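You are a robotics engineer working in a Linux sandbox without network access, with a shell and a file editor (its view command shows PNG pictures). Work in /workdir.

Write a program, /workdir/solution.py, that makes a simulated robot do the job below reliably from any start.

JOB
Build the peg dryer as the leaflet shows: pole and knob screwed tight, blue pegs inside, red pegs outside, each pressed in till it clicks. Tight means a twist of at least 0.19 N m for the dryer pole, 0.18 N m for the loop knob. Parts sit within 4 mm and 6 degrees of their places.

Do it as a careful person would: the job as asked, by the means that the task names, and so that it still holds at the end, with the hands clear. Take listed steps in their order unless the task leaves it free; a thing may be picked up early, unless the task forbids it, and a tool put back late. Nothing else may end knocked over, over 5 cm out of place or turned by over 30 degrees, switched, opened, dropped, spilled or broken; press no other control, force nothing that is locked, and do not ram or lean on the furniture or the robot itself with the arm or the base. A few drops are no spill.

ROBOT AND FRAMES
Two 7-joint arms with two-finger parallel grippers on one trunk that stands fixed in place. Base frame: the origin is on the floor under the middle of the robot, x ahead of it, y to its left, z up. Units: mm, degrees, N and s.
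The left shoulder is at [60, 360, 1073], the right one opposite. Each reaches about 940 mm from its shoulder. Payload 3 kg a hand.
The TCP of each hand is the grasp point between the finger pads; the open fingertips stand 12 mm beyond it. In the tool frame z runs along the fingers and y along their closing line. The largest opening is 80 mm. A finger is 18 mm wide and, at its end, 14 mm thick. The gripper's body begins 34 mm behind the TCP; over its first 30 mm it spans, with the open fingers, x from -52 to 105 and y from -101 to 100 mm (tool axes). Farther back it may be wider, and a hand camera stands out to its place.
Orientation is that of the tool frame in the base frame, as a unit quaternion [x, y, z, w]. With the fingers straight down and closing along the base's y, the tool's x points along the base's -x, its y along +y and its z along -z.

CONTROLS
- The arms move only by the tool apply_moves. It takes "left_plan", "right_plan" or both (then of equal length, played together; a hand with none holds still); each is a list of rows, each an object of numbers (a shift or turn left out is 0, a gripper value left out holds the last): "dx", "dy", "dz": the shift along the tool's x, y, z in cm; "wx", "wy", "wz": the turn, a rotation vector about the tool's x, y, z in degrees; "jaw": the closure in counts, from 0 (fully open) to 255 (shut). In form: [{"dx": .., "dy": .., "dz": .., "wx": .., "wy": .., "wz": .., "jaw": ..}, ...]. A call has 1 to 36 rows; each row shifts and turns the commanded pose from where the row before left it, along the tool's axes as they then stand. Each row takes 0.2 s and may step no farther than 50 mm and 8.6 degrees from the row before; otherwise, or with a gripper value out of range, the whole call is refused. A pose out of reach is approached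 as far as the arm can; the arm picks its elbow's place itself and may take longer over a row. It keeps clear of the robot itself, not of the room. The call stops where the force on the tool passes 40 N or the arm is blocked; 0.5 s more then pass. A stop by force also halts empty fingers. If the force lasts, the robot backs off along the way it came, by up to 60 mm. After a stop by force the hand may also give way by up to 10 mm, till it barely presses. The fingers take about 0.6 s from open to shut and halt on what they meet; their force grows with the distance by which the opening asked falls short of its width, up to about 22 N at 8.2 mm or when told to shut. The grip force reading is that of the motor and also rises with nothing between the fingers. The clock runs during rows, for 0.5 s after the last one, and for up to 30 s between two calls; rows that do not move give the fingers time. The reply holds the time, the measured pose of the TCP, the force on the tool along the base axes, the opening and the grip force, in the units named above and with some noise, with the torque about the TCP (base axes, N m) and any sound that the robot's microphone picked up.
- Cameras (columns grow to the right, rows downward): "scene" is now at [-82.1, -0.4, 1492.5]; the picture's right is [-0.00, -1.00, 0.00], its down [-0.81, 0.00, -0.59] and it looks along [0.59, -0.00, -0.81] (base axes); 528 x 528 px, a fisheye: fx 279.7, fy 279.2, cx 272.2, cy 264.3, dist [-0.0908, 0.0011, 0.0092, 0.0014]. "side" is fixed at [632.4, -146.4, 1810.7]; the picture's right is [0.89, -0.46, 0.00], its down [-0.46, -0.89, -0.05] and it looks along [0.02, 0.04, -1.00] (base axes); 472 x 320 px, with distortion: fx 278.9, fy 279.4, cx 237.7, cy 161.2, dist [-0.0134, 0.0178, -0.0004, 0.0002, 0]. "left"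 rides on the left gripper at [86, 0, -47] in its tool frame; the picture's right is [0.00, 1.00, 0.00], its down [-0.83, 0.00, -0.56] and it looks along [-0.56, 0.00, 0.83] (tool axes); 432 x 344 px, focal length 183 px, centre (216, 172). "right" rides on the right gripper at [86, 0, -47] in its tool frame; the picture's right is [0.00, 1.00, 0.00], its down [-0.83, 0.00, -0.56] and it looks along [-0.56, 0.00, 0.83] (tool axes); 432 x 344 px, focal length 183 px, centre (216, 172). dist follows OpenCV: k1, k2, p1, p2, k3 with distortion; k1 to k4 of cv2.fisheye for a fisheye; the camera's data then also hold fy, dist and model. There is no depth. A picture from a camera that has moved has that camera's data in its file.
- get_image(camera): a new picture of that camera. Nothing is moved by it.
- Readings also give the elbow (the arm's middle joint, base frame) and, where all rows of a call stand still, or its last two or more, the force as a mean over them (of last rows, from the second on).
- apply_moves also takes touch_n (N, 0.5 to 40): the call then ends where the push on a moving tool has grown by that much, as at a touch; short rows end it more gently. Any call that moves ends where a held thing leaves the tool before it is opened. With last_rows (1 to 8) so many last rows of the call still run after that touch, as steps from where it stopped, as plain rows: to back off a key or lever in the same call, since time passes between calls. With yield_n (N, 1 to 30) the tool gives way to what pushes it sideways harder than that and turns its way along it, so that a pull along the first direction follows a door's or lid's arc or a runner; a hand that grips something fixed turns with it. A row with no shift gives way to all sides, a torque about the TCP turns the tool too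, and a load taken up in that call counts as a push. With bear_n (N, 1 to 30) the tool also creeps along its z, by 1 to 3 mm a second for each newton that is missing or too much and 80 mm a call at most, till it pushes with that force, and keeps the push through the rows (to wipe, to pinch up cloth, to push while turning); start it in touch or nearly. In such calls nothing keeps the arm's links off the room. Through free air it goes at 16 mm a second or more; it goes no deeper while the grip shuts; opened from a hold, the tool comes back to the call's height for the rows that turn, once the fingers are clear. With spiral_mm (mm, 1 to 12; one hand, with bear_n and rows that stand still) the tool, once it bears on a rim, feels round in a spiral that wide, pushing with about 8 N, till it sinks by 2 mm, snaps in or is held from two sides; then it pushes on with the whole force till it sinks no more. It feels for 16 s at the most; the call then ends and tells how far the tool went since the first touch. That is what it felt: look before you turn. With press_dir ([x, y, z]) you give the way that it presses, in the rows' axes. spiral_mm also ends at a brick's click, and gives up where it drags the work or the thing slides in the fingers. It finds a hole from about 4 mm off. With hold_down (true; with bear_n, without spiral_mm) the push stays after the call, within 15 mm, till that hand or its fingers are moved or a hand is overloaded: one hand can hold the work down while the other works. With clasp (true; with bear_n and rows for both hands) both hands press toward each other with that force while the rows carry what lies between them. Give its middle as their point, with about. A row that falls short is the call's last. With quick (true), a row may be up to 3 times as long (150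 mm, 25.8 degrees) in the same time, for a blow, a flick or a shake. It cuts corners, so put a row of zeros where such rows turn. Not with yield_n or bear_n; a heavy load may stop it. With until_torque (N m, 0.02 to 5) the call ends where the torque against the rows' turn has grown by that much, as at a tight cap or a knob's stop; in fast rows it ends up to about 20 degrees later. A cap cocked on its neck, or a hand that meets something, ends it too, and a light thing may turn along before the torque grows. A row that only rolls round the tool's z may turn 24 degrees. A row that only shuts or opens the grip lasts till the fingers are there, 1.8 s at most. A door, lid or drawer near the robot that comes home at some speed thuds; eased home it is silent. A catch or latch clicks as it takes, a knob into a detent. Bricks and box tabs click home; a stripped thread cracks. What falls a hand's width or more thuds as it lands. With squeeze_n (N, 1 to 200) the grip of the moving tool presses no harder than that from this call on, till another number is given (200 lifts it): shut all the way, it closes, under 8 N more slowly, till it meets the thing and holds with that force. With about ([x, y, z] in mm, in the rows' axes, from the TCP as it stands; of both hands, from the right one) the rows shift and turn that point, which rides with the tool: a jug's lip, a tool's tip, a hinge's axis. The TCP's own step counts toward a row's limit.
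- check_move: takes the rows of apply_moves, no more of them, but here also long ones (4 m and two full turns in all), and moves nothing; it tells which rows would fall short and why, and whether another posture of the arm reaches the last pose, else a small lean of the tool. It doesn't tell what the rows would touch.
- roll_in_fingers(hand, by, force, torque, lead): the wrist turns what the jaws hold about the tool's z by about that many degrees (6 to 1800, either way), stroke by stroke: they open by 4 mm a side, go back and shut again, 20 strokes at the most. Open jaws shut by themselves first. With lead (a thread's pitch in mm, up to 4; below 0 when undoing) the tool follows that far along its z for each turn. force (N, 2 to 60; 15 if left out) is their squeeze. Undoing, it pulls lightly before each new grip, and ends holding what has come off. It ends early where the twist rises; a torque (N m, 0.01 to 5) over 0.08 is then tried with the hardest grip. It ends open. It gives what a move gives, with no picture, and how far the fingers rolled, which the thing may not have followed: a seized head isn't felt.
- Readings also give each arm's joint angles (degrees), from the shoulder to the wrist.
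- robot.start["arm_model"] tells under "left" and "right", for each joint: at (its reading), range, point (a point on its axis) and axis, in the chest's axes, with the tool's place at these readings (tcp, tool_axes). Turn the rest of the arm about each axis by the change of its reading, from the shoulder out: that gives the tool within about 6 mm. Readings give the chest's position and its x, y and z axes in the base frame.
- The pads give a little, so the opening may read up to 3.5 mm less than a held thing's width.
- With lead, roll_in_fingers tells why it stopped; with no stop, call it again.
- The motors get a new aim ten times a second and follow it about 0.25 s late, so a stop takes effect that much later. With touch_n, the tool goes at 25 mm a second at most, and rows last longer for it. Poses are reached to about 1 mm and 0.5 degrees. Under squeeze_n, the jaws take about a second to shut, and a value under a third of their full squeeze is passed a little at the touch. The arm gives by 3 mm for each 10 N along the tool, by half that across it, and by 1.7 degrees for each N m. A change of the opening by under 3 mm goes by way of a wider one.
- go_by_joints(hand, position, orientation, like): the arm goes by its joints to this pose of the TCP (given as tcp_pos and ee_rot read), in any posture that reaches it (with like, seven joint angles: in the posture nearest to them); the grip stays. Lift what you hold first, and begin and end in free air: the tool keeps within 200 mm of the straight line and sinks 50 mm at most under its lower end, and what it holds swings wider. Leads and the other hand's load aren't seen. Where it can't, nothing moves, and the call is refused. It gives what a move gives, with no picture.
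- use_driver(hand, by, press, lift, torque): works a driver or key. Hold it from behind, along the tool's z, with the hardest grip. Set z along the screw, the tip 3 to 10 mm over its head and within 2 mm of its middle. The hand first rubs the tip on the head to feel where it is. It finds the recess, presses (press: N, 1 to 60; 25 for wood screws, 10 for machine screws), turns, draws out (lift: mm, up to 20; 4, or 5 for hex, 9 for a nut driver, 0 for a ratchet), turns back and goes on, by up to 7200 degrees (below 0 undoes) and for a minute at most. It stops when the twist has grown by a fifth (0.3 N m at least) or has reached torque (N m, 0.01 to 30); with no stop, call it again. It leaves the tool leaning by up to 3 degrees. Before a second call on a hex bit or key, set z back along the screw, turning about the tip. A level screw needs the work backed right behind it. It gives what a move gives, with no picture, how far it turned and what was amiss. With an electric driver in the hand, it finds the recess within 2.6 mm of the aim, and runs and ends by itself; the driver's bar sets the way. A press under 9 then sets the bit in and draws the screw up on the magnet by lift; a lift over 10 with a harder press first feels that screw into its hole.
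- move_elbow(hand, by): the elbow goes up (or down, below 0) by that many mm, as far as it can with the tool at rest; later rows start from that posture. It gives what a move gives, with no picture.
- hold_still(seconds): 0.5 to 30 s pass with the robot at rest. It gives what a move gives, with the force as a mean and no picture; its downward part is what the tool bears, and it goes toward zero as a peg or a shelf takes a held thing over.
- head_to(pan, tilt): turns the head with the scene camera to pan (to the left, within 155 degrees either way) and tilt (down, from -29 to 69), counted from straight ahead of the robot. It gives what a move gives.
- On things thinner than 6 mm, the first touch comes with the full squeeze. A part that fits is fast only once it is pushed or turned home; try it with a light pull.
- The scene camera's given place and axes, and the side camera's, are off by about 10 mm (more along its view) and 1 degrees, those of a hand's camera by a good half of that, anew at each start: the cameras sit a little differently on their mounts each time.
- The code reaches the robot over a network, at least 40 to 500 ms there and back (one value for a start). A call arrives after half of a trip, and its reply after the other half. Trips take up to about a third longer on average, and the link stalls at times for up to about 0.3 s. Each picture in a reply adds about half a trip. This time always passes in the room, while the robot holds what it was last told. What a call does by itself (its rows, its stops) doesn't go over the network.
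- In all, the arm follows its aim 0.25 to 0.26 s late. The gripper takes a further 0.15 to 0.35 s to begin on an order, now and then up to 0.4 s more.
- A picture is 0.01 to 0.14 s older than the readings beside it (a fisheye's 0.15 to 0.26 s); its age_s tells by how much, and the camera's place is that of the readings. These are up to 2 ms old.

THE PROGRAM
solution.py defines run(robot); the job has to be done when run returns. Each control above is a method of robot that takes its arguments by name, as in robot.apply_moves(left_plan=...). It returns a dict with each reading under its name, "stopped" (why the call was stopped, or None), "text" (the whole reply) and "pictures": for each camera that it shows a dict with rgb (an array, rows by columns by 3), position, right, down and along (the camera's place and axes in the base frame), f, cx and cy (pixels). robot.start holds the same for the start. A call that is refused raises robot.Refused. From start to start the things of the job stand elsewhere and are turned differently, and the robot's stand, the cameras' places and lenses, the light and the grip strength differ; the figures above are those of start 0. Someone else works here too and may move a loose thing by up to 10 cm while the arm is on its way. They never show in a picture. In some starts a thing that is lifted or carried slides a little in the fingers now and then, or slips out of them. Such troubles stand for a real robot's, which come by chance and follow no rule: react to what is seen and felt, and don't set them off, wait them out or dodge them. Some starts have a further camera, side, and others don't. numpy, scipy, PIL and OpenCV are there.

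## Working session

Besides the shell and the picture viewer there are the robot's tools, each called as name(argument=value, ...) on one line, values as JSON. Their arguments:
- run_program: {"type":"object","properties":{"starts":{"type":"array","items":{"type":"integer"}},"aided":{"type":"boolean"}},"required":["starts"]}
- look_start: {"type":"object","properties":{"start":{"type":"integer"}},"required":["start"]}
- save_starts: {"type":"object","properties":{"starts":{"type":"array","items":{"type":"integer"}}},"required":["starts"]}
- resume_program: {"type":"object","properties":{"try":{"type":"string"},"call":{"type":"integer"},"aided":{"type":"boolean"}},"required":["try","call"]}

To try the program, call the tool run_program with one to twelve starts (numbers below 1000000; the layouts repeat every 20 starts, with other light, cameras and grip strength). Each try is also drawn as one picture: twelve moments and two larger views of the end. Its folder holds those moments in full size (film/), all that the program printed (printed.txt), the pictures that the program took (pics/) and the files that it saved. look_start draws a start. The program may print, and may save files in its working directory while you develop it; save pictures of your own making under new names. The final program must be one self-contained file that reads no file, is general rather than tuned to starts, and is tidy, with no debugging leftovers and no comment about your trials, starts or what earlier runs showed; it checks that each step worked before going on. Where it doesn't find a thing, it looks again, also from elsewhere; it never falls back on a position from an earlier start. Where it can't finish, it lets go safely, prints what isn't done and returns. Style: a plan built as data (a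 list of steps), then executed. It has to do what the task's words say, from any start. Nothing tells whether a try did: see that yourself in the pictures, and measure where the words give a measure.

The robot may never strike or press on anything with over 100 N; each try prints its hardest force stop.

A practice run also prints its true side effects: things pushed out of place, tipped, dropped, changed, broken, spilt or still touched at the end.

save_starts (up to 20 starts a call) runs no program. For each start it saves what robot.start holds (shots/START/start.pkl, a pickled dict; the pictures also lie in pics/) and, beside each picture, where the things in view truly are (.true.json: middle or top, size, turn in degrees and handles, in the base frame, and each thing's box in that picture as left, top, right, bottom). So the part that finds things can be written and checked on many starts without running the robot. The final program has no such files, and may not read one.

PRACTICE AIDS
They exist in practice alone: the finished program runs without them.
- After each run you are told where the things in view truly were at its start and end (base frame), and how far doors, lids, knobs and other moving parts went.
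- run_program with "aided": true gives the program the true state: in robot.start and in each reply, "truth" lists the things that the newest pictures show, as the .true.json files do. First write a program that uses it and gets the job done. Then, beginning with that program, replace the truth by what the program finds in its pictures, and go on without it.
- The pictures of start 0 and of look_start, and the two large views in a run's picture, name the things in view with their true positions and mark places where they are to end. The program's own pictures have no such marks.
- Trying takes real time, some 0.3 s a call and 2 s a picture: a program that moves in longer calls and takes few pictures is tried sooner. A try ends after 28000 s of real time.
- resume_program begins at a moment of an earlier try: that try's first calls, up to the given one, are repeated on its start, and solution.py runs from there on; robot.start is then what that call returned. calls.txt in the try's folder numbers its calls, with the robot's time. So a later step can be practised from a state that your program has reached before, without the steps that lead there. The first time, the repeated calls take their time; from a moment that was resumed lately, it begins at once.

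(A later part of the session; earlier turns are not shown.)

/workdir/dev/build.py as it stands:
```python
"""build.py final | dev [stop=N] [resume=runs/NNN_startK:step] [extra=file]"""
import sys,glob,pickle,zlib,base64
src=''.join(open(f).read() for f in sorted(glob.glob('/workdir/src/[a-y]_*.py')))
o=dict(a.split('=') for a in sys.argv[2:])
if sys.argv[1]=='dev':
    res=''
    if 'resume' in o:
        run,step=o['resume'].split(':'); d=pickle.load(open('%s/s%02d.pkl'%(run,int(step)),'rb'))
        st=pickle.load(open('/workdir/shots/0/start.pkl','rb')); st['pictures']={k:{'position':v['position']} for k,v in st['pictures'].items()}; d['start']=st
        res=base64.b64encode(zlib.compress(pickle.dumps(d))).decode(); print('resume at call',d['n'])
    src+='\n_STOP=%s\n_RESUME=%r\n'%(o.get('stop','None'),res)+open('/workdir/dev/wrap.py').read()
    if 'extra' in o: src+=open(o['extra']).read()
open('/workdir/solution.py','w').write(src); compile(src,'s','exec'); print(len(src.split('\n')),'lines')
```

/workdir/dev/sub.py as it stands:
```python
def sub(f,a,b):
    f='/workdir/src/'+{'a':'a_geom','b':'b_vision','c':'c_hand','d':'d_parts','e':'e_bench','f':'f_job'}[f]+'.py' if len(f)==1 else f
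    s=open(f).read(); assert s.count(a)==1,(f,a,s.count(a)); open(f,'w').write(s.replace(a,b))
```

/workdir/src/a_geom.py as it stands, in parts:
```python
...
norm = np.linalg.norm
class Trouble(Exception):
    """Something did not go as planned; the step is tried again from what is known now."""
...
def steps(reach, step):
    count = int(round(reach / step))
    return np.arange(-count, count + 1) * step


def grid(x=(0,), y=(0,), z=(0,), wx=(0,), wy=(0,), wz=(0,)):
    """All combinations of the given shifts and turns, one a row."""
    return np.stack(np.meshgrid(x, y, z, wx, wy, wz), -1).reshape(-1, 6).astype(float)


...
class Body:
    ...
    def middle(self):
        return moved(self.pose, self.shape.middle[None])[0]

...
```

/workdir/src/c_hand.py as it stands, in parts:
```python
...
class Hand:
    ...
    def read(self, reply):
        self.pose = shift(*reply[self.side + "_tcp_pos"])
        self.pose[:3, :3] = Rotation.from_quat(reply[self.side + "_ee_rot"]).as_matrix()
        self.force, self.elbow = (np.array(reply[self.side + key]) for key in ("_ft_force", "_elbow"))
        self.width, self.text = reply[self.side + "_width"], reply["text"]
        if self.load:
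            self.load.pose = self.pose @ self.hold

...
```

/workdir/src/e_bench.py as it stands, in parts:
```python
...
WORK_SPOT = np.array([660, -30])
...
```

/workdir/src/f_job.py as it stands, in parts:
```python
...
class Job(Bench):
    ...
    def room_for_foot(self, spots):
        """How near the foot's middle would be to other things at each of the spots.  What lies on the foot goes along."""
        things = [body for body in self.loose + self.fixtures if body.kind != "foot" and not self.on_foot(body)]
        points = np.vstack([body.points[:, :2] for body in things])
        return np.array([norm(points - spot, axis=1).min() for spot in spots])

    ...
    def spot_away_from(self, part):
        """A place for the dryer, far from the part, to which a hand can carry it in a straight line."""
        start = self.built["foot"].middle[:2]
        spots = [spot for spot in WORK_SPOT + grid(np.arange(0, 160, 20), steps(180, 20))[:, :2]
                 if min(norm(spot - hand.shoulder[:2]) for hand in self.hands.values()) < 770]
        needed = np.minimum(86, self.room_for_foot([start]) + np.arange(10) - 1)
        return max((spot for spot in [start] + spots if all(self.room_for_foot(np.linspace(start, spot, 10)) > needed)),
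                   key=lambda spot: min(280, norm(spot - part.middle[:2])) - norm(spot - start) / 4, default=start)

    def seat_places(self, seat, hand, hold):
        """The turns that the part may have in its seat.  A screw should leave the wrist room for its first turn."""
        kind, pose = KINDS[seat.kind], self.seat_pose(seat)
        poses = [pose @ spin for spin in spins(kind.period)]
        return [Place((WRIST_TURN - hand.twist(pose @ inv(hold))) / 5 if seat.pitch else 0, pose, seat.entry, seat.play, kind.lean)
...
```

```bash
cd /workdir && cp -r src src_v4 && python3 - <<'E'
exec(open('dev/sub.py').read())
sub('f','''        spots = [spot for spot in WORK_SPOT + grid(np.arange(0, 160, 20), steps(180, 20))[:, :2]
                 if min(norm(spot - hand.shoulder[:2]) for hand in self.hands.values()) < 770]
        needed = np.minimum(86, self.room_for_foot([start]) + np.arange(10) - 1)
        return max((spot for spot in [start] + spots if all(self.room_for_foot(np.linspace(start, spot, 10)) > needed)),
                   key=lambda spot: min(280, norm(spot - part.middle[:2])) - norm(spot - start) / 4, default=start)
''','''        needed = np.minimum(86, self.room_for_foot([start]) + np.arange(10) - 1)
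        spots = [spot for spot in WORK_SPOT + grid(np.arange(0, 160, 20), steps(180, 20))[:, :2]
                 if min(norm(spot - hand.shoulder[:2]) for hand in self.hands.values()) < 770
                 and norm(spot - self.spot) > 30 and all(self.room_for_foot(np.linspace(start, spot, 10)) > needed)]
        if not spots:
            raise Trouble("the %s can't be gripped where it lies" % part.kind)
        return max(spots, key=lambda spot: min(280, norm(spot - part.middle[:2])) - norm(spot - start) / 4)
''')
E
(echo "_DROPS = dict(foot=0.5, dish=0.7, pole=1, hub=0, arm=0, disc=0, knob=0, peg=0)"; cat dev/x_drop.py) > /tmp/x.py; python3 dev/build.py dev stop=9 extra=/tmp/x.py
```

```text
2088 lines
```

run_program(starts=[12,13,14,15], aided=true)

```text
start 12: the program ran to its end; ended at 401 s after 181 calls; force stops 0; side effects: none; picture: runs/023_start12/film.png
truly, at the start (base frame, mm): weighted foot middle [756.0, -34.0, 767.0], turned -90.0 degrees; drip dish middle [817.0, -258.0, 758.0], turned -90.0 degrees; square hub middle [625.0, 131.0, 760.0], turned -90.0 degrees; lock disc middle [625.0, 226.0, 753.0], turned -90.0 degrees; dryer arm middle [712.0, 246.0, 766.0], turned -90.0 degrees; dryer arm middle [764.0, 246.0, 766.0], turned -90.0 degrees; dryer arm middle [816.0, 247.0, 766.0], turned -90.0 degrees; dryer arm middle [868.0, 247.0, 766.0], turned -90.0 degrees; dryer pole middle [828.0, -408.0, 855.0], turned -90.0 degrees; loop knob middle [625.0, 316.0, 770.0], turned -90.0 degrees; fork peg middle [620.0, -367.0, 790.0], turned -90.0 degrees; fork peg middle [665.0, -366.0, 790.0], turned -90.0 degrees; fork peg middle [619.0, -277.0, 790.0], turned -90.0 degrees; fork peg middle [664.0, -231.0, 790.0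], turned -90.0 degrees; fork peg middle [620.0, -322.0, 790.0], turned -90.0 degrees; fork peg middle [665.0, -321.0, 790.0], turned -90.0 degrees
truly, at the end (base frame, mm): weighted foot middle [663.0, -33.0, 767.0], turned -91.0 degrees; drip dish middle [663.0, -33.0, 772.0], turned -88.0 degrees; square hub middle [625.0, 131.0, 760.0], turned -90.0 degrees; lock disc middle [625.0, 226.0, 753.0], turned -90.0 degrees; dryer arm middle [712.0, 246.0, 766.0], turned -90.0 degrees; dryer arm middle [764.0, 246.0, 766.0], turned -90.0 degrees; dryer arm middle [816.0, 247.0, 766.0], turned -90.0 degrees; dryer arm middle [868.0, 247.0, 766.0], turned -90.0 degrees; dryer pole middle [663.0, -33.0, 870.0], turned 57.0 degrees; loop knob middle [625.0, 316.0, 770.0], turned -90.0 degrees; fork peg middle [620.0, -367.0, 790.0], turned -90.0 degrees; fork peg middle [665.0, -367.0, 790.0], turned -90.0 degrees; fork peg middle [619.0, -277.0, 790.0], turned -90.0 degrees; fork peg middle [664.0, -232.0, 790.0], turned -90.0 degrees; fork peg middle [620.0, -322.0, 790.0], turned -90.0 degrees; fork peg middle [665.0, -322.0, 790.0], turned -90.0 degrees
1] pe[662.  -32.9] (est-true [ 0.   0.1 -0.3] tilt 0) YAWS foot -92.0 hub -90.0 pole 58.0 knob -90.0
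  #167 t375 R4 [661.7, -32.7, 909.1] yaw 135 tilt 60.0 F [-0.2, -0.8, 3.0] T [0.04, 0.06, 0.03] w 34.4 q7 -119 sw -31 
  #168 t376 R19 TOUCH [662.0, -32.7, 909.1] yaw 135 tilt 60.0 F [0.4, -0.6, 1.4] T [0.0, -0.02, -0.2] w 34.4 q7 -119 sw -32 >> stopped in row 2 (right hand): the torque grew by the amount asked; the commanded pose is now the measured one
  #169 t377 R3 [662.1, -32.5, 909.8] yaw 135 tilt 60.0 F [0.8, 0.2, -0.1] T [0.0, -0.03, -0.01] w 51.7 q7 -119 sw -31 
  #170 look right
    dryer 0.1s table 749.01 {'foot': 0.0, 'dish': 1.0, 'pole': 0.88} ft[662.5 -32.8] pe[662.7 -32.7] (est-true [ 0.7  0.3 -0.3] tilt 0) YAWS foot -92.0 hub -90.0 pole 58.0 knob -90.0
  #171 t379 R4 [662.2, -32.5, 908.8] yaw 135 tilt 60.1 F [-0.6, 0.3, 1.9] T [-0.03, 0.03, 0.01] w 34.5 q7 -119 sw -31 
  #172 t380 R19 TOUCH [662.6, -32.4, 908.8] yaw 135 tilt 60.0 F [0.1, -0.7, 1.3] T [-0.06, 0.0, -0.19] w 34.5 q7 -119 sw -31 >> stopped in row 2 (right hand): the torque grew by the amount asked; the commanded pose is now the measured one
  #173 t383 R7 [698.7, -70.0, 938.7] yaw 135 tilt 60.0 F [0.2, -0.2, 0.7] T [0.0, -0.01, 0.02] w 51.6 q7 -117 sw -33 
done: tighten the pole
== STEP 8 measure the pole (call 173, t 383, cpu 65)
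  #174 t388 R26 [471.8, -400.2, 1049.7] yaw 0 tilt 0.3 F [-0.1, 0.4, -0.4] T [-0.03, -0.03, 0.0] w 51.6 q7 -13 sw 8 
  #175 t392 L13 [642.9, -37.0, 1026.8] yaw 12 tilt 0.3 F [0.1, 0.1, -0.3] T [0.01, 0.0, 0.01] w 80.2 q7 55 sw 17 
  #176 look left
  #177 t396 L15 [655.5, 6.7, 1021.2] yaw -78 tilt 10.1 F [0.1, 0.4, -0.4] T [-0.01, 0.01, -0.01] w 80.2 q7 -36 sw 28 
  #178 look left
  #179 t397 LELBOW [655.4, 6.3, 1020.9] yaw -78 tilt 10.3 F [0.1, -0.2, 0.5] T [0.03, -0.01, 0.01] w 80.2 q7 -46 sw 12 >> left hand out of reach, approached as far as the arm can: row 1
  #180 t401 L16 [683.7, -31.3, 1026.5] yaw -178 tilt 0.2 F [0.2, 0.5, 0.5] T [-0.02, 0.04, -0.01] w 80.2 q7 -134 sw 28 
  #181 look left
    dryer 0.2s table 748.66 {'foot': 0.79, 'dish': 0.77, 'pole': 0.82} ft[663.2 -33.2] pe[662.9 -32.9] (est-true [-0.1  0.1 -0.6] tilt 0) YAWS foot -91.0 hub -90.0 pole 57.0 knob -90.0
    dryer 0.2s table 748.65 {'foot': 0.78, 'dish': 0.78, 'pole': 0.81} ft[663.2 -33.2] pe[662.9 -32.9] (est-true [-0.1  0.1 -0.7] tilt 0) YAWS foot -91.0 hub -90.0 pole 57.0 knob -90.0
done: measure the pole
== STEP 9 put the hub on (call 181, t 401, cpu 66)
== END t 401 cpu 66

start 13: the program ran to its end; ended at 405 s after 181 calls; force stops 0; side effects: none; picture: runs/023_start13/film.png
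truly, at the start (base frame, mm): weighted foot middle [755.0, -24.0, 767.0], turned -91.0 degrees; drip dish middle [813.0, -249.0, 758.0], turned -91.0 degrees; square hub middle [627.0, 143.0, 760.0], turned -91.0 degrees; lock disc middle [628.0, 238.0, 753.0], turned -91.0 degrees; dryer arm middle [716.0, 257.0, 766.0], turned -91.0 degrees; dryer arm middle [768.0, 256.0, 766.0], turned -91.0 degrees; dryer arm middle [820.0, 256.0, 766.0], turned -91.0 degrees; dryer arm middle [872.0, 255.0, 766.0], turned -91.0 degrees; dryer pole middle [821.0, -399.0, 855.0], turned -91.0 degrees; loop knob middle [629.0, 328.0, 770.0], turned -91.0 degrees; fork peg middle [614.0, -354.0, 790.0], turned -91.0 degrees; fork peg middle [659.0, -355.0, 790.0], turned -91.0 degrees; fork peg middle [615.0, -264.0, 790.0], turned -91.0 degrees; fork peg middle [660.0, -220.0, 790.0], turned -91.0 degrees; fork peg middle [614.0, -309.0, 790.0], turned -91.0 degrees; fork peg middle [659.0, -310.0, 790.0], turned -91.0 degrees
truly, at the end (base frame, mm): weighted foot middle [657.0, -30.0, 767.0], turned -103.0 degrees; drip dish middle [658.0, -30.0, 772.0], turned -125.0 degrees; square hub middle [627.0, 143.0, 760.0], turned -91.0 degrees; lock disc middle [628.0, 238.0, 753.0], turned -91.0 degrees; dryer arm middle [716.0, 257.0, 766.0], turned -91.0 degrees; dryer arm middle [768.0, 256.0, 766.0], turned -91.0 degrees; dryer arm middle [820.0, 256.0, 766.0], turned -91.0 degrees; dryer arm middle [872.0, 255.0, 766.0], turned -91.0 degrees; dryer pole middle [657.0, -30.0, 870.0], turned -28.0 degrees; loop knob middle [629.0, 328.0, 770.0], turned -91.0 degrees; fork peg middle [614.0, -354.0, 790.0], turned -91.0 degrees; fork peg middle [659.0, -355.0, 790.0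], turned -91.0 degrees; fork peg middle [615.0, -264.0, 790.0], turned -91.0 degrees; fork peg middle [660.0, -220.0, 790.0], turned -91.0 degrees; fork peg middle [614.0, -309.0, 790.0], turned -91.0 degrees; fork peg middle [659.0, -310.0, 790.0], turned -91.0 degrees
.3] (est-true [ 0.  -0.3 -0.1] tilt 0) YAWS foot -103.0 hub -91.0 pole -25.0 knob -91.0
  #167 t376 R4 [656.8, -29.4, 909.9] yaw 135 tilt 60.2 F [-4.3, -1.5, 4.4] T [-0.06, -0.02, -0.06] w 35.0 q7 -120 sw -30 
  #168 t377 R19 TOUCH [656.8, -29.5, 909.9] yaw 134 tilt 60.2 F [-1.3, 0.2, 0.7] T [-0.02, 0.01, -0.31] w 35.0 q7 -120 sw -29 >> stopped in row 3 (right hand): the torque grew by the amount asked; the commanded pose is now the measured one
  #169 t380 R3 [656.9, -30.6, 910.9] yaw 135 tilt 60.3 F [0.2, 0.1, -0.5] T [0.0, 0.01, -0.02] w 51.9 q7 -120 sw -30 
  #170 look right
    dryer 0.1s table 749.17 {'foot': 0.0, 'dish': 0.86, 'pole': 0.69} ft[657.1 -30.2] pe[657.2 -29.9] (est-true [ 0.2  0.1 -0.1] tilt 0) YAWS foot -103.0 hub -91.0 pole -26.0 knob -91.0
  #171 t382 R4 [657.4, -30.2, 908.3] yaw 136 tilt 59.8 F [-0.3, 1.3, -0.3] T [0.13, -0.13, -0.05] w 34.7 q7 -120 sw -31 
  #172 t383 R19 TOUCH [657.5, -30.2, 908.3] yaw 134 tilt 60.1 F [-1.8, -1.0, 1.1] T [0.0, -0.06, -0.26] w 34.7 q7 -120 sw -28 >> stopped in row 2 (right hand): the torque grew by the amount asked; the commanded pose is now the measured one
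  #173 t386 R8 [693.5, -69.0, 938.1] yaw 135 tilt 60.1 F [0.0, -0.5, 1.1] T [-0.02, 0.02, 0.0] w 52.1 q7 -118 sw -30 
done: tighten the pole
== STEP 8 measure the pole (call 173, t 386, cpu 57)
  #174 t392 R26 [471.8, -401.2, 1048.7] yaw 0 tilt 0.0 F [0.1, 0.4, -0.1] T [0.0, 0.01, 0.03] w 52.1 q7 -12 sw 8 
  #175 t395 L13 [632.9, -33.5, 1027.0] yaw 12 tilt 0.3 F [0.5, 0.2, -1.0] T [0.05, -0.01, -0.01] w 79.7 q7 56 sw 18 
  #176 look left
  #177 t399 L15 [648.3, 8.3, 1020.9] yaw -78 tilt 9.9 F [-1.3, 0.2, 0.0] T [-0.04, 0.02, 0.0] w 79.7 q7 -35 sw 29 
  #178 look left
  #179 t401 LELBOW [648.6, 8.1, 1020.8] yaw -78 tilt 9.9 F [-0.3, -1.2, 0.8] T [0.03, 0.01, -0.04] w 79.7 q7 -43 sw 14 >> left hand out of reach, approached as far as the arm can: row 1
  #180 t405 L16 [677.4, -29.8, 1026.8] yaw -178 tilt 0.1 F [0.1, -0.2, -0.6] T [-0.02, -0.03, 0.01] w 79.7 q7 -132 sw 31 
  #181 look left
    dryer 0.2s table 748.89 {'foot': 0.92, 'dish': 0.84, 'pole': 0.89} ft[657.1 -29.8] pe[656.9 -29.8] (est-true [-0.   0.2 -0.4] tilt 0) YAWS foot -103.0 hub -91.0 pole -28.0 knob -91.0
    dryer 0.2s table 748.82 {'foot': 0.92, 'dish': 0.85, 'pole': 0.89} ft[657.2 -29.8] pe[656.9 -29.8] (est-true [-0.   0.2 -0.5] tilt 0) YAWS foot -103.0 hub -91.0 pole -28.0 knob -91.0
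done: measure the pole
== STEP 9 put the hub on (call 181, t 405, cpu 58)
== END t 405 cpu 58

start 14: the program ran to its end; ended at 472 s after 180 calls; force stops 0; side effects: none; picture: runs/023_start14/film.png
truly, at the start (base frame, mm): weighted foot middle [766.0, -34.0, 767.0], turned -89.0 degrees; drip dish middle [830.0, -258.0, 758.0], turned -89.0 degrees; square hub middle [634.0, 129.0, 760.0], turned -89.0 degrees; lock disc middle [632.0, 224.0, 753.0], turned -89.0 degrees; dryer arm middle [719.0, 245.0, 766.0], turned -89.0 degrees; dryer arm middle [771.0, 246.0, 766.0], turned -89.0 degrees; dryer arm middle [823.0, 247.0, 766.0], turned -89.0 degrees; dryer arm middle [875.0, 248.0, 766.0], turned -89.0 degrees; dryer pole middle [843.0, -408.0, 855.0], turned -89.0 degrees; loop knob middle [631.0, 314.0, 770.0], turned -89.0 degrees; fork peg middle [634.0, -369.0, 790.0], turned -89.0 degrees; fork peg middle [679.0, -368.0, 790.0], turned -89.0 degrees; fork peg middle [633.0, -279.0, 790.0], turned -89.0 degrees; fork peg middle [677.0, -233.0, 790.0], turned -89.0 degrees; fork peg middle [634.0, -324.0, 790.0], turned -89.0 degrees; fork peg middle [679.0, -323.0, 790.0], turned -89.0 degrees
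truly, at the end (base frame, mm): weighted foot middle [661.0, -31.0, 767.0], turned -87.0 degrees; drip dish middle [661.0, -31.0, 772.0], turned -85.0 degrees; square hub middle [634.0, 129.0, 760.0], turned -89.0 degrees; lock disc middle [632.0, 224.0, 753.0], turned -89.0 degrees; dryer arm middle [719.0, 245.0, 766.0], turned -89.0 degrees; dryer arm middle [771.0, 246.0, 766.0], turned -89.0 degrees; dryer arm middle [823.0, 247.0, 766.0], turned -89.0 degrees; dryer arm middle [875.0, 248.0, 766.0], turned -89.0 degrees; dryer pole middle [661.0, -31.0, 870.0], turned 79.0 degrees; loop knob middle [631.0, 314.0, 770.0], turned -89.0 degrees; fork peg middle [634.0, -369.0, 790.0], turned -89.0 degrees; fork peg middle [679.0, -368.0, 790.0], turned -89.0 degrees; fork peg middle [633.0, -279.0, 790.0], turned -89.0 degrees; fork peg middle [677.0, -233.0, 790.0], turned -89.0 degrees; fork peg middle [634.0, -324.0, 790.0], turned -89.0 degrees; fork peg middle [679.0, -323.0, 790.0], turned -89.0 degrees
1.2] (est-true [ 0.1 -0.2 -0.5] tilt 0) YAWS foot -87.0 hub -89.0 pole 80.0 knob -89.0
  #166 t441 R4 [661.2, -31.5, 909.2] yaw 135 tilt 60.2 F [-0.3, 0.5, 3.9] T [-0.09, 0.1, -0.04] w 34.8 q7 -122 sw -22 
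  #167 t443 R19 TOUCH [661.2, -31.5, 909.2] yaw 134 tilt 60.2 F [-0.5, 0.3, 3.3] T [-0.05, 0.06, -0.25] w 34.8 q7 -122 sw -21 >> stopped in row 2 (right hand): the torque grew by the amount asked; the commanded pose is now the measured one
  #168 t444 R3 [660.8, -31.3, 910.9] yaw 135 tilt 60.3 F [-0.1, -0.8, 0.2] T [-0.04, 0.0, 0.01] w 51.6 q7 -122 sw -22 
  #169 look right
    dryer 0.0s table 748.92 {'foot': 0.0, 'dish': 0.97, 'pole': 0.94} ft[660.9 -31.3] pe[661.  -31.2] (est-true [ 0.  -0.2 -0.5] tilt 0) YAWS foot -87.0 hub -89.0 pole 79.0 knob -89.0
  #170 t447 R4 [660.8, -30.9, 908.6] yaw 136 tilt 59.9 F [-0.1, -0.9, 2.3] T [0.0, -0.01, 0.05] w 34.5 q7 -122 sw -23 
  #171 t448 R19 TOUCH [660.9, -30.9, 908.6] yaw 135 tilt 59.9 F [0.1, -0.6, 2.9] T [-0.06, -0.03, -0.13] w 34.5 q7 -122 sw -23 >> stopped in row 2 (right hand): the torque grew by the amount asked; the commanded pose is now the measured one
  #172 t451 R7 [696.6, -67.4, 938.4] yaw 135 tilt 59.9 F [0.3, 0.0, -0.3] T [-0.01, -0.02, 0.0] w 51.5 q7 -119 sw -24 
done: tighten the pole
== STEP 8 measure the pole (call 172, t 451, cpu 87)
  #173 t457 R26 [471.8, -400.4, 1048.0] yaw 0 tilt 0.3 F [-0.4, -0.2, 0.3] T [-0.01, -0.02, -0.02] w 51.5 q7 -10 sw 4 
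  #174 t460 L13 [639.5, -36.7, 1027.3] yaw 12 tilt 0.1 F [-0.4, -0.1, 0.0] T [-0.02, 0.01, 0.01] w 80.2 q7 54 sw 16 
  #175 look left
  #176 t465 L15 [652.6, 7.4, 1023.5] yaw -78 tilt 10.2 F [-0.3, -0.4, 0.7] T [0.01, -0.01, -0.01] w 80.2 q7 -38 sw 23 
  #177 look left
  #178 t467 LELBOW [652.7, 7.3, 1023.7] yaw -78 tilt 10.2 F [0.3, -0.6, -0.4] T [-0.02, -0.01, -0.04] w 80.2 q7 -49 sw 7 >> left hand out of reach, approached as far as the arm can: row 1
  #179 t471 L16 [682.1, -30.1, 1027.7] yaw -178 tilt 0.4 F [0.4, 0.2, -0.6] T [-0.01, -0.01, 0.0] w 80.2 q7 -137 sw 21 
  #180 look left
    dryer 0.2s table 748.74 {'foot': 0.92, 'dish': 0.83, 'pole': 0.89} ft[661.  -31.3] pe[660.9 -31.2] (est-true [-0.  -0.2 -0.7] tilt 0) YAWS foot -87.0 hub -89.0 pole 79.0 knob -89.0
    dryer 0.2s table 748.72 {'foot': 0.91, 'dish': 0.84, 'pole': 0.89} ft[661.  -31.3] pe[660.9 -31.2] (est-true [-0.1 -0.2 -0.7] tilt 0) YAWS foot -87.0 hub -89.0 pole 79.0 knob -89.0
done: measure the pole
== STEP 9 put the hub on (call 180, t 471, cpu 87)
== END t 471 cpu 87

start 15: the program ran to its end; ended at 359 s after 157 calls; force stops 0; side effects: none; picture: runs/023_start15/film.png
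truly, at the start (base frame, mm): weighted foot middle [753.0, -31.0, 767.0], turned -89.0 degrees; drip dish middle [817.0, -254.0, 758.0], turned -89.0 degrees; square hub middle [620.0, 132.0, 760.0], turned -89.0 degrees; lock disc middle [618.0, 227.0, 753.0], turned -89.0 degrees; dryer arm middle [705.0, 249.0, 766.0], turned -89.0 degrees; dryer arm middle [757.0, 250.0, 766.0], turned -89.0 degrees; dryer arm middle [809.0, 251.0, 766.0], turned -89.0 degrees; dryer arm middle [860.0, 252.0, 766.0], turned -89.0 degrees; dryer pole middle [830.0, -404.0, 855.0], turned -89.0 degrees; loop knob middle [616.0, 317.0, 770.0], turned -89.0 degrees; fork peg middle [622.0, -366.0, 790.0], turned -89.0 degrees; fork peg middle [667.0, -365.0, 790.0], turned -89.0 degrees; fork peg middle [620.0, -276.0, 790.0], turned -89.0 degrees; fork peg middle [664.0, -230.0, 790.0], turned -89.0 degrees; fork peg middle [621.0, -321.0, 790.0], turned -89.0 degrees; fork peg middle [666.0, -320.0, 790.0], turned -89.0 degrees
truly, at the end (base frame, mm): weighted foot middle [655.0, -30.0, 767.0], turned -98.0 degrees; drip dish middle [656.0, -30.0, 772.0], turned -98.0 degrees; square hub middle [620.0, 132.0, 760.0], turned -89.0 degrees; lock disc middle [618.0, 227.0, 753.0], turned -89.0 degrees; dryer arm middle [705.0, 249.0, 766.0], turned -89.0 degrees; dryer arm middle [757.0, 250.0, 766.0], turned -89.0 degrees; dryer arm middle [809.0, 251.0, 766.0], turned -89.0 degrees; dryer arm middle [861.0, 252.0, 766.0], turned -89.0 degrees; dryer pole middle [655.0, -30.0, 870.0], turned -29.0 degrees; loop knob middle [616.0, 317.0, 770.0], turned -89.0 degrees; fork peg middle [622.0, -366.0, 790.0], turned -89.0 degrees; fork peg middle [667.0, -365.0, 790.0],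 turned -89.0 degrees; fork peg middle [620.0, -276.0, 790.0], turned -89.0 degrees; fork peg middle [664.0, -230.0, 790.0], turned -89.0 degrees; fork peg middle [621.0, -321.0, 790.0], turned -89.0 degrees; fork peg middle [666.0, -320.0, 790.0], turned -89.0 degrees
 tilt 60.0 F [-0.7, -0.4, 0.5] T [0.02, 0.01, 0.02] w 52.0 q7 -126 sw -13 
  #143 look right
    dryer 0.1s table 749.18 {'foot': 0.0, 'dish': 0.94, 'pole': 0.82} ft[655.6 -30.6] pe[655.7 -30.6] (est-true [-0.3 -0.6 -0.3] tilt 0) YAWS foot -99.0 hub -89.0 pole -25.0 knob -89.0
  #144 t332 R4 [655.6, -30.5, 908.9] yaw 135 tilt 59.9 F [0.3, 0.3, 2.6] T [-0.12, 0.08, 0.02] w 35.2 q7 -126 sw -13 
  #145 t333 R19 TOUCH [655.4, -30.4, 908.8] yaw 134 tilt 60.0 F [-1.0, -1.2, 2.4] T [-0.09, 0.01, -0.22] w 35.2 q7 -126 sw -13 >> stopped in row 2 (right hand): the torque grew by the amount asked; the commanded pose is now the measured one
  #146 t335 R3 [655.7, -30.3, 910.5] yaw 136 tilt 60.0 F [0.2, -0.1, -0.1] T [-0.02, 0.0, -0.01] w 52.0 q7 -126 sw -15 
  #147 look right
    dryer 0.0s table 749.19 {'foot': 0.0, 'dish': 0.96, 'pole': 0.71} ft[655.6 -30.7] pe[655.7 -30.6] (est-true [ 0.7 -0.6 -0.3] tilt 0) YAWS foot -98.0 hub -89.0 pole -27.0 knob -89.0
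  #148 t337 R4 [655.9, -30.5, 909.6] yaw 135 tilt 60.0 F [-1.7, -0.1, 5.3] T [-0.04, 0.0, 0.0] w 34.9 q7 -126 sw -13 
  #149 t338 R19 TOUCH [655.7, -30.3, 909.5] yaw 134 tilt 60.1 F [-1.9, -0.9, 2.1] T [0.04, -0.05, -0.24] w 34.9 q7 -126 sw -13 >> stopped in row 2 (right hand): the torque grew by the amount asked; the commanded pose is now the measured one
  #150 t341 R7 [692.6, -67.8, 939.6] yaw 135 tilt 60.1 F [-0.2, -0.5, -0.3] T [0.01, 0.0, -0.02] w 52.0 q7 -122 sw -13 
done: tighten the pole
== STEP 8 measure the pole (call 150, t 341, cpu 54)
  #151 t347 R26 [470.5, -401.4, 1048.4] yaw 0 tilt 0.3 F [0.0, 0.5, -0.4] T [-0.01, 0.01, -0.01] w 52.0 q7 -7 sw 0 
  #152 t350 L13 [634.6, -35.0, 1027.9] yaw 12 tilt 0.2 F [0.0, 0.1, 1.0] T [0.02, -0.03, 0.02] w 80.2 q7 52 sw 11 
  #153 look left
  #154 t354 L15 [646.9, 8.3, 1022.6] yaw -78 tilt 10.0 F [0.5, 0.2, -0.5] T [0.02, -0.01, 0.01] w 80.2 q7 -43 sw 16 
  #155 look left
  #156 t358 L16 [676.7, -29.3, 1027.0] yaw -178 tilt 0.3 F [0.5, -0.1, -0.8] T [-0.03, 0.0, -0.02] w 80.2 q7 -132 sw 34 
  #157 look left
    dryer 0.2s table 748.82 {'foot': 0.91, 'dish': 0.82, 'pole': 0.89} ft[656.1 -30.6] pe[655.7 -30.6] (est-true [ 0.8 -0.6 -0.7] tilt 0) YAWS foot -98.0 hub -89.0 pole -29.0 knob -89.0
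    dryer 0.2s table 748.86 {'foot': 0.91, 'dish': 0.82, 'pole': 0.9} ft[656.2 -30.6] pe[655.7 -30.6] (est-true [ 0.8 -0.6 -0.7] tilt 0) YAWS foot -98.0 hub -89.0 pole -29.0 knob -89.0
done: measure the pole
== STEP 9 put the hub on (call 157, t 358, cpu 55)
== END t 358 cpu 55
```

```bash
cd /workdir && for s in 12 13 14 15; do echo "--- $s"; grep -v '^ ' runs/023_start$s/printed.txt | grep -v '^done'; grep -E '^    (plan|identify|resting|carried|route)' runs/023_start$s/printed.txt; done
```

```text
--- 12
== STEP 0 move the hands aside (call 0, t 0, cpu 0)
== STEP 1 find the parts on the left (call 2, t 4, cpu 0)
== STEP 2 find the parts on the right (call 19, t 38, cpu 14)
== STEP 3 stand the foot within reach (call 37, t 73, cpu 22)
== STEP 4 lay the dish on the foot (call 48, t 96, cpu 23)
!!!! INJECTED DROP dish row 0 at [ 782.81 -317.1   815.4 ]
lay the dish on the foot: the part slipped out of the fingers
== STEP 5 start the pole on its thread (call 85, t 168, cpu 29)
!!!! INJECTED DROP pole row 0 at [ 804.22 -354.27  959.81]
start the pole on its thread: the part slipped out of the fingers
== STEP 6 screw the pole down (call 142, t 318, cpu 63)
== STEP 7 tighten the pole (call 158, t 358, cpu 64)
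== STEP 8 measure the pole (call 173, t 383, cpu 65)
== STEP 9 put the hub on (call 181, t 401, cpu 66)
== END t 401 cpu 66
    plan 0.1s foot [756. -34. 767.] tilt 0 right cost 0 width 28 yaw 180 lean 0
    plan 0.1s dish [ 817. -259.  758.] tilt 0 right cost 0 width 4 yaw 150 lean 0
    identify 2.1s missing 0 dish [ 814. -256.  759.] tilt 0
    plan 0.1s dish [ 814. -256.  759.] tilt 0 right cost 0 width 4 yaw 149 lean 0
    plan 0.1s pole [ 829. -409.  856.] tilt 0 right cost 0 width 12 yaw 165 lean 0
    identify 6.8s missing 0 pole [ 795. -255.  767.] tilt 89
    plan 1.1s pole [ 795. -255.  767.] tilt 89 right cost 12 width 12 yaw 94 lean 30
    resting place 0.0s pole [ 665. -544.  858.] tilt 0 lean 59
    identify 6.0s missing 0 pole [ 664. -543.  839.] tilt 0
    plan 0.1s pole [ 664. -543.  839.] tilt 0 right cost 0 width 12 yaw 157 lean 0
--- 13
== STEP 0 move the hands aside (call 0, t 0, cpu 0)
== STEP 1 find the parts on the left (call 2, t 4, cpu 0)
== STEP 2 find the parts on the right (call 19, t 41, cpu 14)
== STEP 3 stand the foot within reach (call 37, t 77, cpu 23)
!!!! INJECTED DROP foot row 1 at [685.05 -28.39 798.19]
stand the foot within reach: the part slipped out of the fingers
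== STEP 4 lay the dish on the foot (call 70, t 142, cpu 27)
lay the dish on the foot: the dish is no longer where it was
== STEP 5 start the pole on its thread (call 101, t 206, cpu 32)
!!!! INJECTED DROP pole row 1 at [ 786.35 -320.13  960.98]
start the pole on its thread: the part slipped out of the fingers
== STEP 6 screw the pole down (call 142, t 312, cpu 56)
== STEP 7 tighten the pole (call 158, t 354, cpu 57)
== STEP 8 measure the pole (call 173, t 386, cpu 57)
== STEP 9 put the hub on (call 181, t 405, cpu 58)
== END t 405 cpu 58
    plan 0.0s foot [755. -24. 767.] tilt 0 right cost 0 width 28 yaw 180 lean 0
    identify 1.1s missing 0 foot [709. -27. 767.] tilt 0
    plan 0.0s foot [709. -27. 767.] tilt 0 right cost 0 width 28 yaw 166 lean 0
    plan 0.1s dish [ 813. -249.  758.] tilt 0 right cost 0 width 4 yaw 180 lean 0
    identify 1.5s missing 0 dish [ 783. -167.  759.] tilt 0
    plan 0.1s dish [ 783. -167.  759.] tilt 0 right cost 0 width 4 yaw 159 lean 0
    plan 0.2s pole [ 821. -399.  856.] tilt 0 right cost 0 width 12 yaw 150 lean 0
    identify 6.1s missing 0 pole [ 797. -348.  848.] tilt 0
    plan 0.1s pole [ 797. -348.  848.] tilt 0 right cost 0 width 12 yaw 150 lean 0
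--- 14
== STEP 0 move the hands aside (call 0, t 0, cpu 0)
== STEP 1 find the parts on the left (call 2, t 4, cpu 0)
== STEP 2 find the parts on the right (call 19, t 44, cpu 15)
== STEP 3 stand the foot within reach (call 37, t 84, cpu 23)
== STEP 4 lay the dish on the foot (call 48, t 110, cpu 24)
== STEP 5 start the pole on its thread (call 58, t 134, cpu 25)
!!!! INJECTED DROP pole row 0 at [ 818.54 -357.5   958.99]
start the pole on its thread: the part slipped out of the fingers
start the pole on its thread: the part slipped out of the fingers
== STEP 6 screw the pole down (call 141, t 377, cpu 85)
== STEP 7 tighten the pole (call 157, t 421, cpu 86)
== STEP 8 measure the pole (call 172, t 451, cpu 87)
== STEP 9 put the hub on (call 180, t 471, cpu 87)
== END t 471 cpu 87
    plan 0.1s foot [766. -34. 767.] tilt 0 right cost 0 width 28 yaw 180 lean 0
    plan 0.1s dish [ 830. -258.  758.] tilt 0 right cost 0 width 4 yaw 150 lean 0
    plan 0.2s pole [ 843. -408.  856.] tilt 0 right cost 0 width 12 yaw 150 lean 0
    identify 8.7s missing 0 pole [ 798. -242.  766.] tilt 89
    plan 0.9s pole [ 798. -242.  766.] tilt 89 right cost 62 width 12 yaw 115 lean 30
    resting place 0.0s pole [ 676. -543.  858.] tilt 0 lean 59
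    identify 5.9s missing 0 pole [ 676. -545.  838.] tilt 0
    plan 0.1s pole [ 676. -545.  838.] tilt 0 right cost 0 width 12 yaw 151 lean 0
    identify 6.0s missing 0 pole [ 676. -547.  839.] tilt 0
    plan 0.1s pole [ 676. -547.  839.] tilt 0 right cost 0 width 12 yaw 143 lean 0
--- 15
== STEP 0 move the hands aside (call 0, t 0, cpu 0)
== STEP 1 find the parts on the left (call 2, t 4, cpu 0)
== STEP 2 find the parts on the right (call 19, t 40, cpu 14)
== STEP 3 stand the foot within reach (call 37, t 77, cpu 23)
!!!! INJECTED DROP foot row 0 at [707.49 -30.33 795.5 ]
stand the foot within reach: the part slipped out of the fingers
== STEP 4 lay the dish on the foot (call 69, t 142, cpu 27)
== STEP 5 start the pole on its thread (call 79, t 163, cpu 28)
!!!! INJECTED DROP pole row 1 at [ 794.4  -323.73  961.35]
start the pole on its thread: the part slipped out of the fingers
== STEP 6 screw the pole down (call 119, t 269, cpu 53)
== STEP 7 tighten the pole (call 135, t 312, cpu 54)
== STEP 8 measure the pole (call 150, t 341, cpu 54)
== STEP 9 put the hub on (call 157, t 358, cpu 55)
== END t 358 cpu 55
    plan 0.0s foot [753. -31. 767.] tilt 0 right cost 0 width 28 yaw 180 lean 0
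    identify 1.1s missing 0 foot [726. -29. 767.] tilt 0
    plan 0.0s foot [726. -29. 767.] tilt 0 right cost 0 width 28 yaw 165 lean 0
    plan 0.1s dish [ 818. -254.  759.] tilt 0 right cost 0 width 4 yaw 150 lean 0
    plan 0.2s pole [ 831. -404.  856.] tilt 0 right cost 0 width 12 yaw 165 lean 0
    identify 5.8s missing 0 pole [ 799. -339.  848.] tilt 0
    plan 0.1s pole [ 799. -339.  848.] tilt 0 right cost 0 width 12 yaw 150 lean 0
```

```bash
cd /workdir && (echo "_DROPS = dict(foot=0, dish=0, pole=0, hub=0.6, arm=0.55, disc=0, knob=0, peg=0)"; cat dev/x_drop.py) > /tmp/x.py; python3 dev/build.py dev stop=14 extra=/tmp/x.py
```

```text
2088 lines
```

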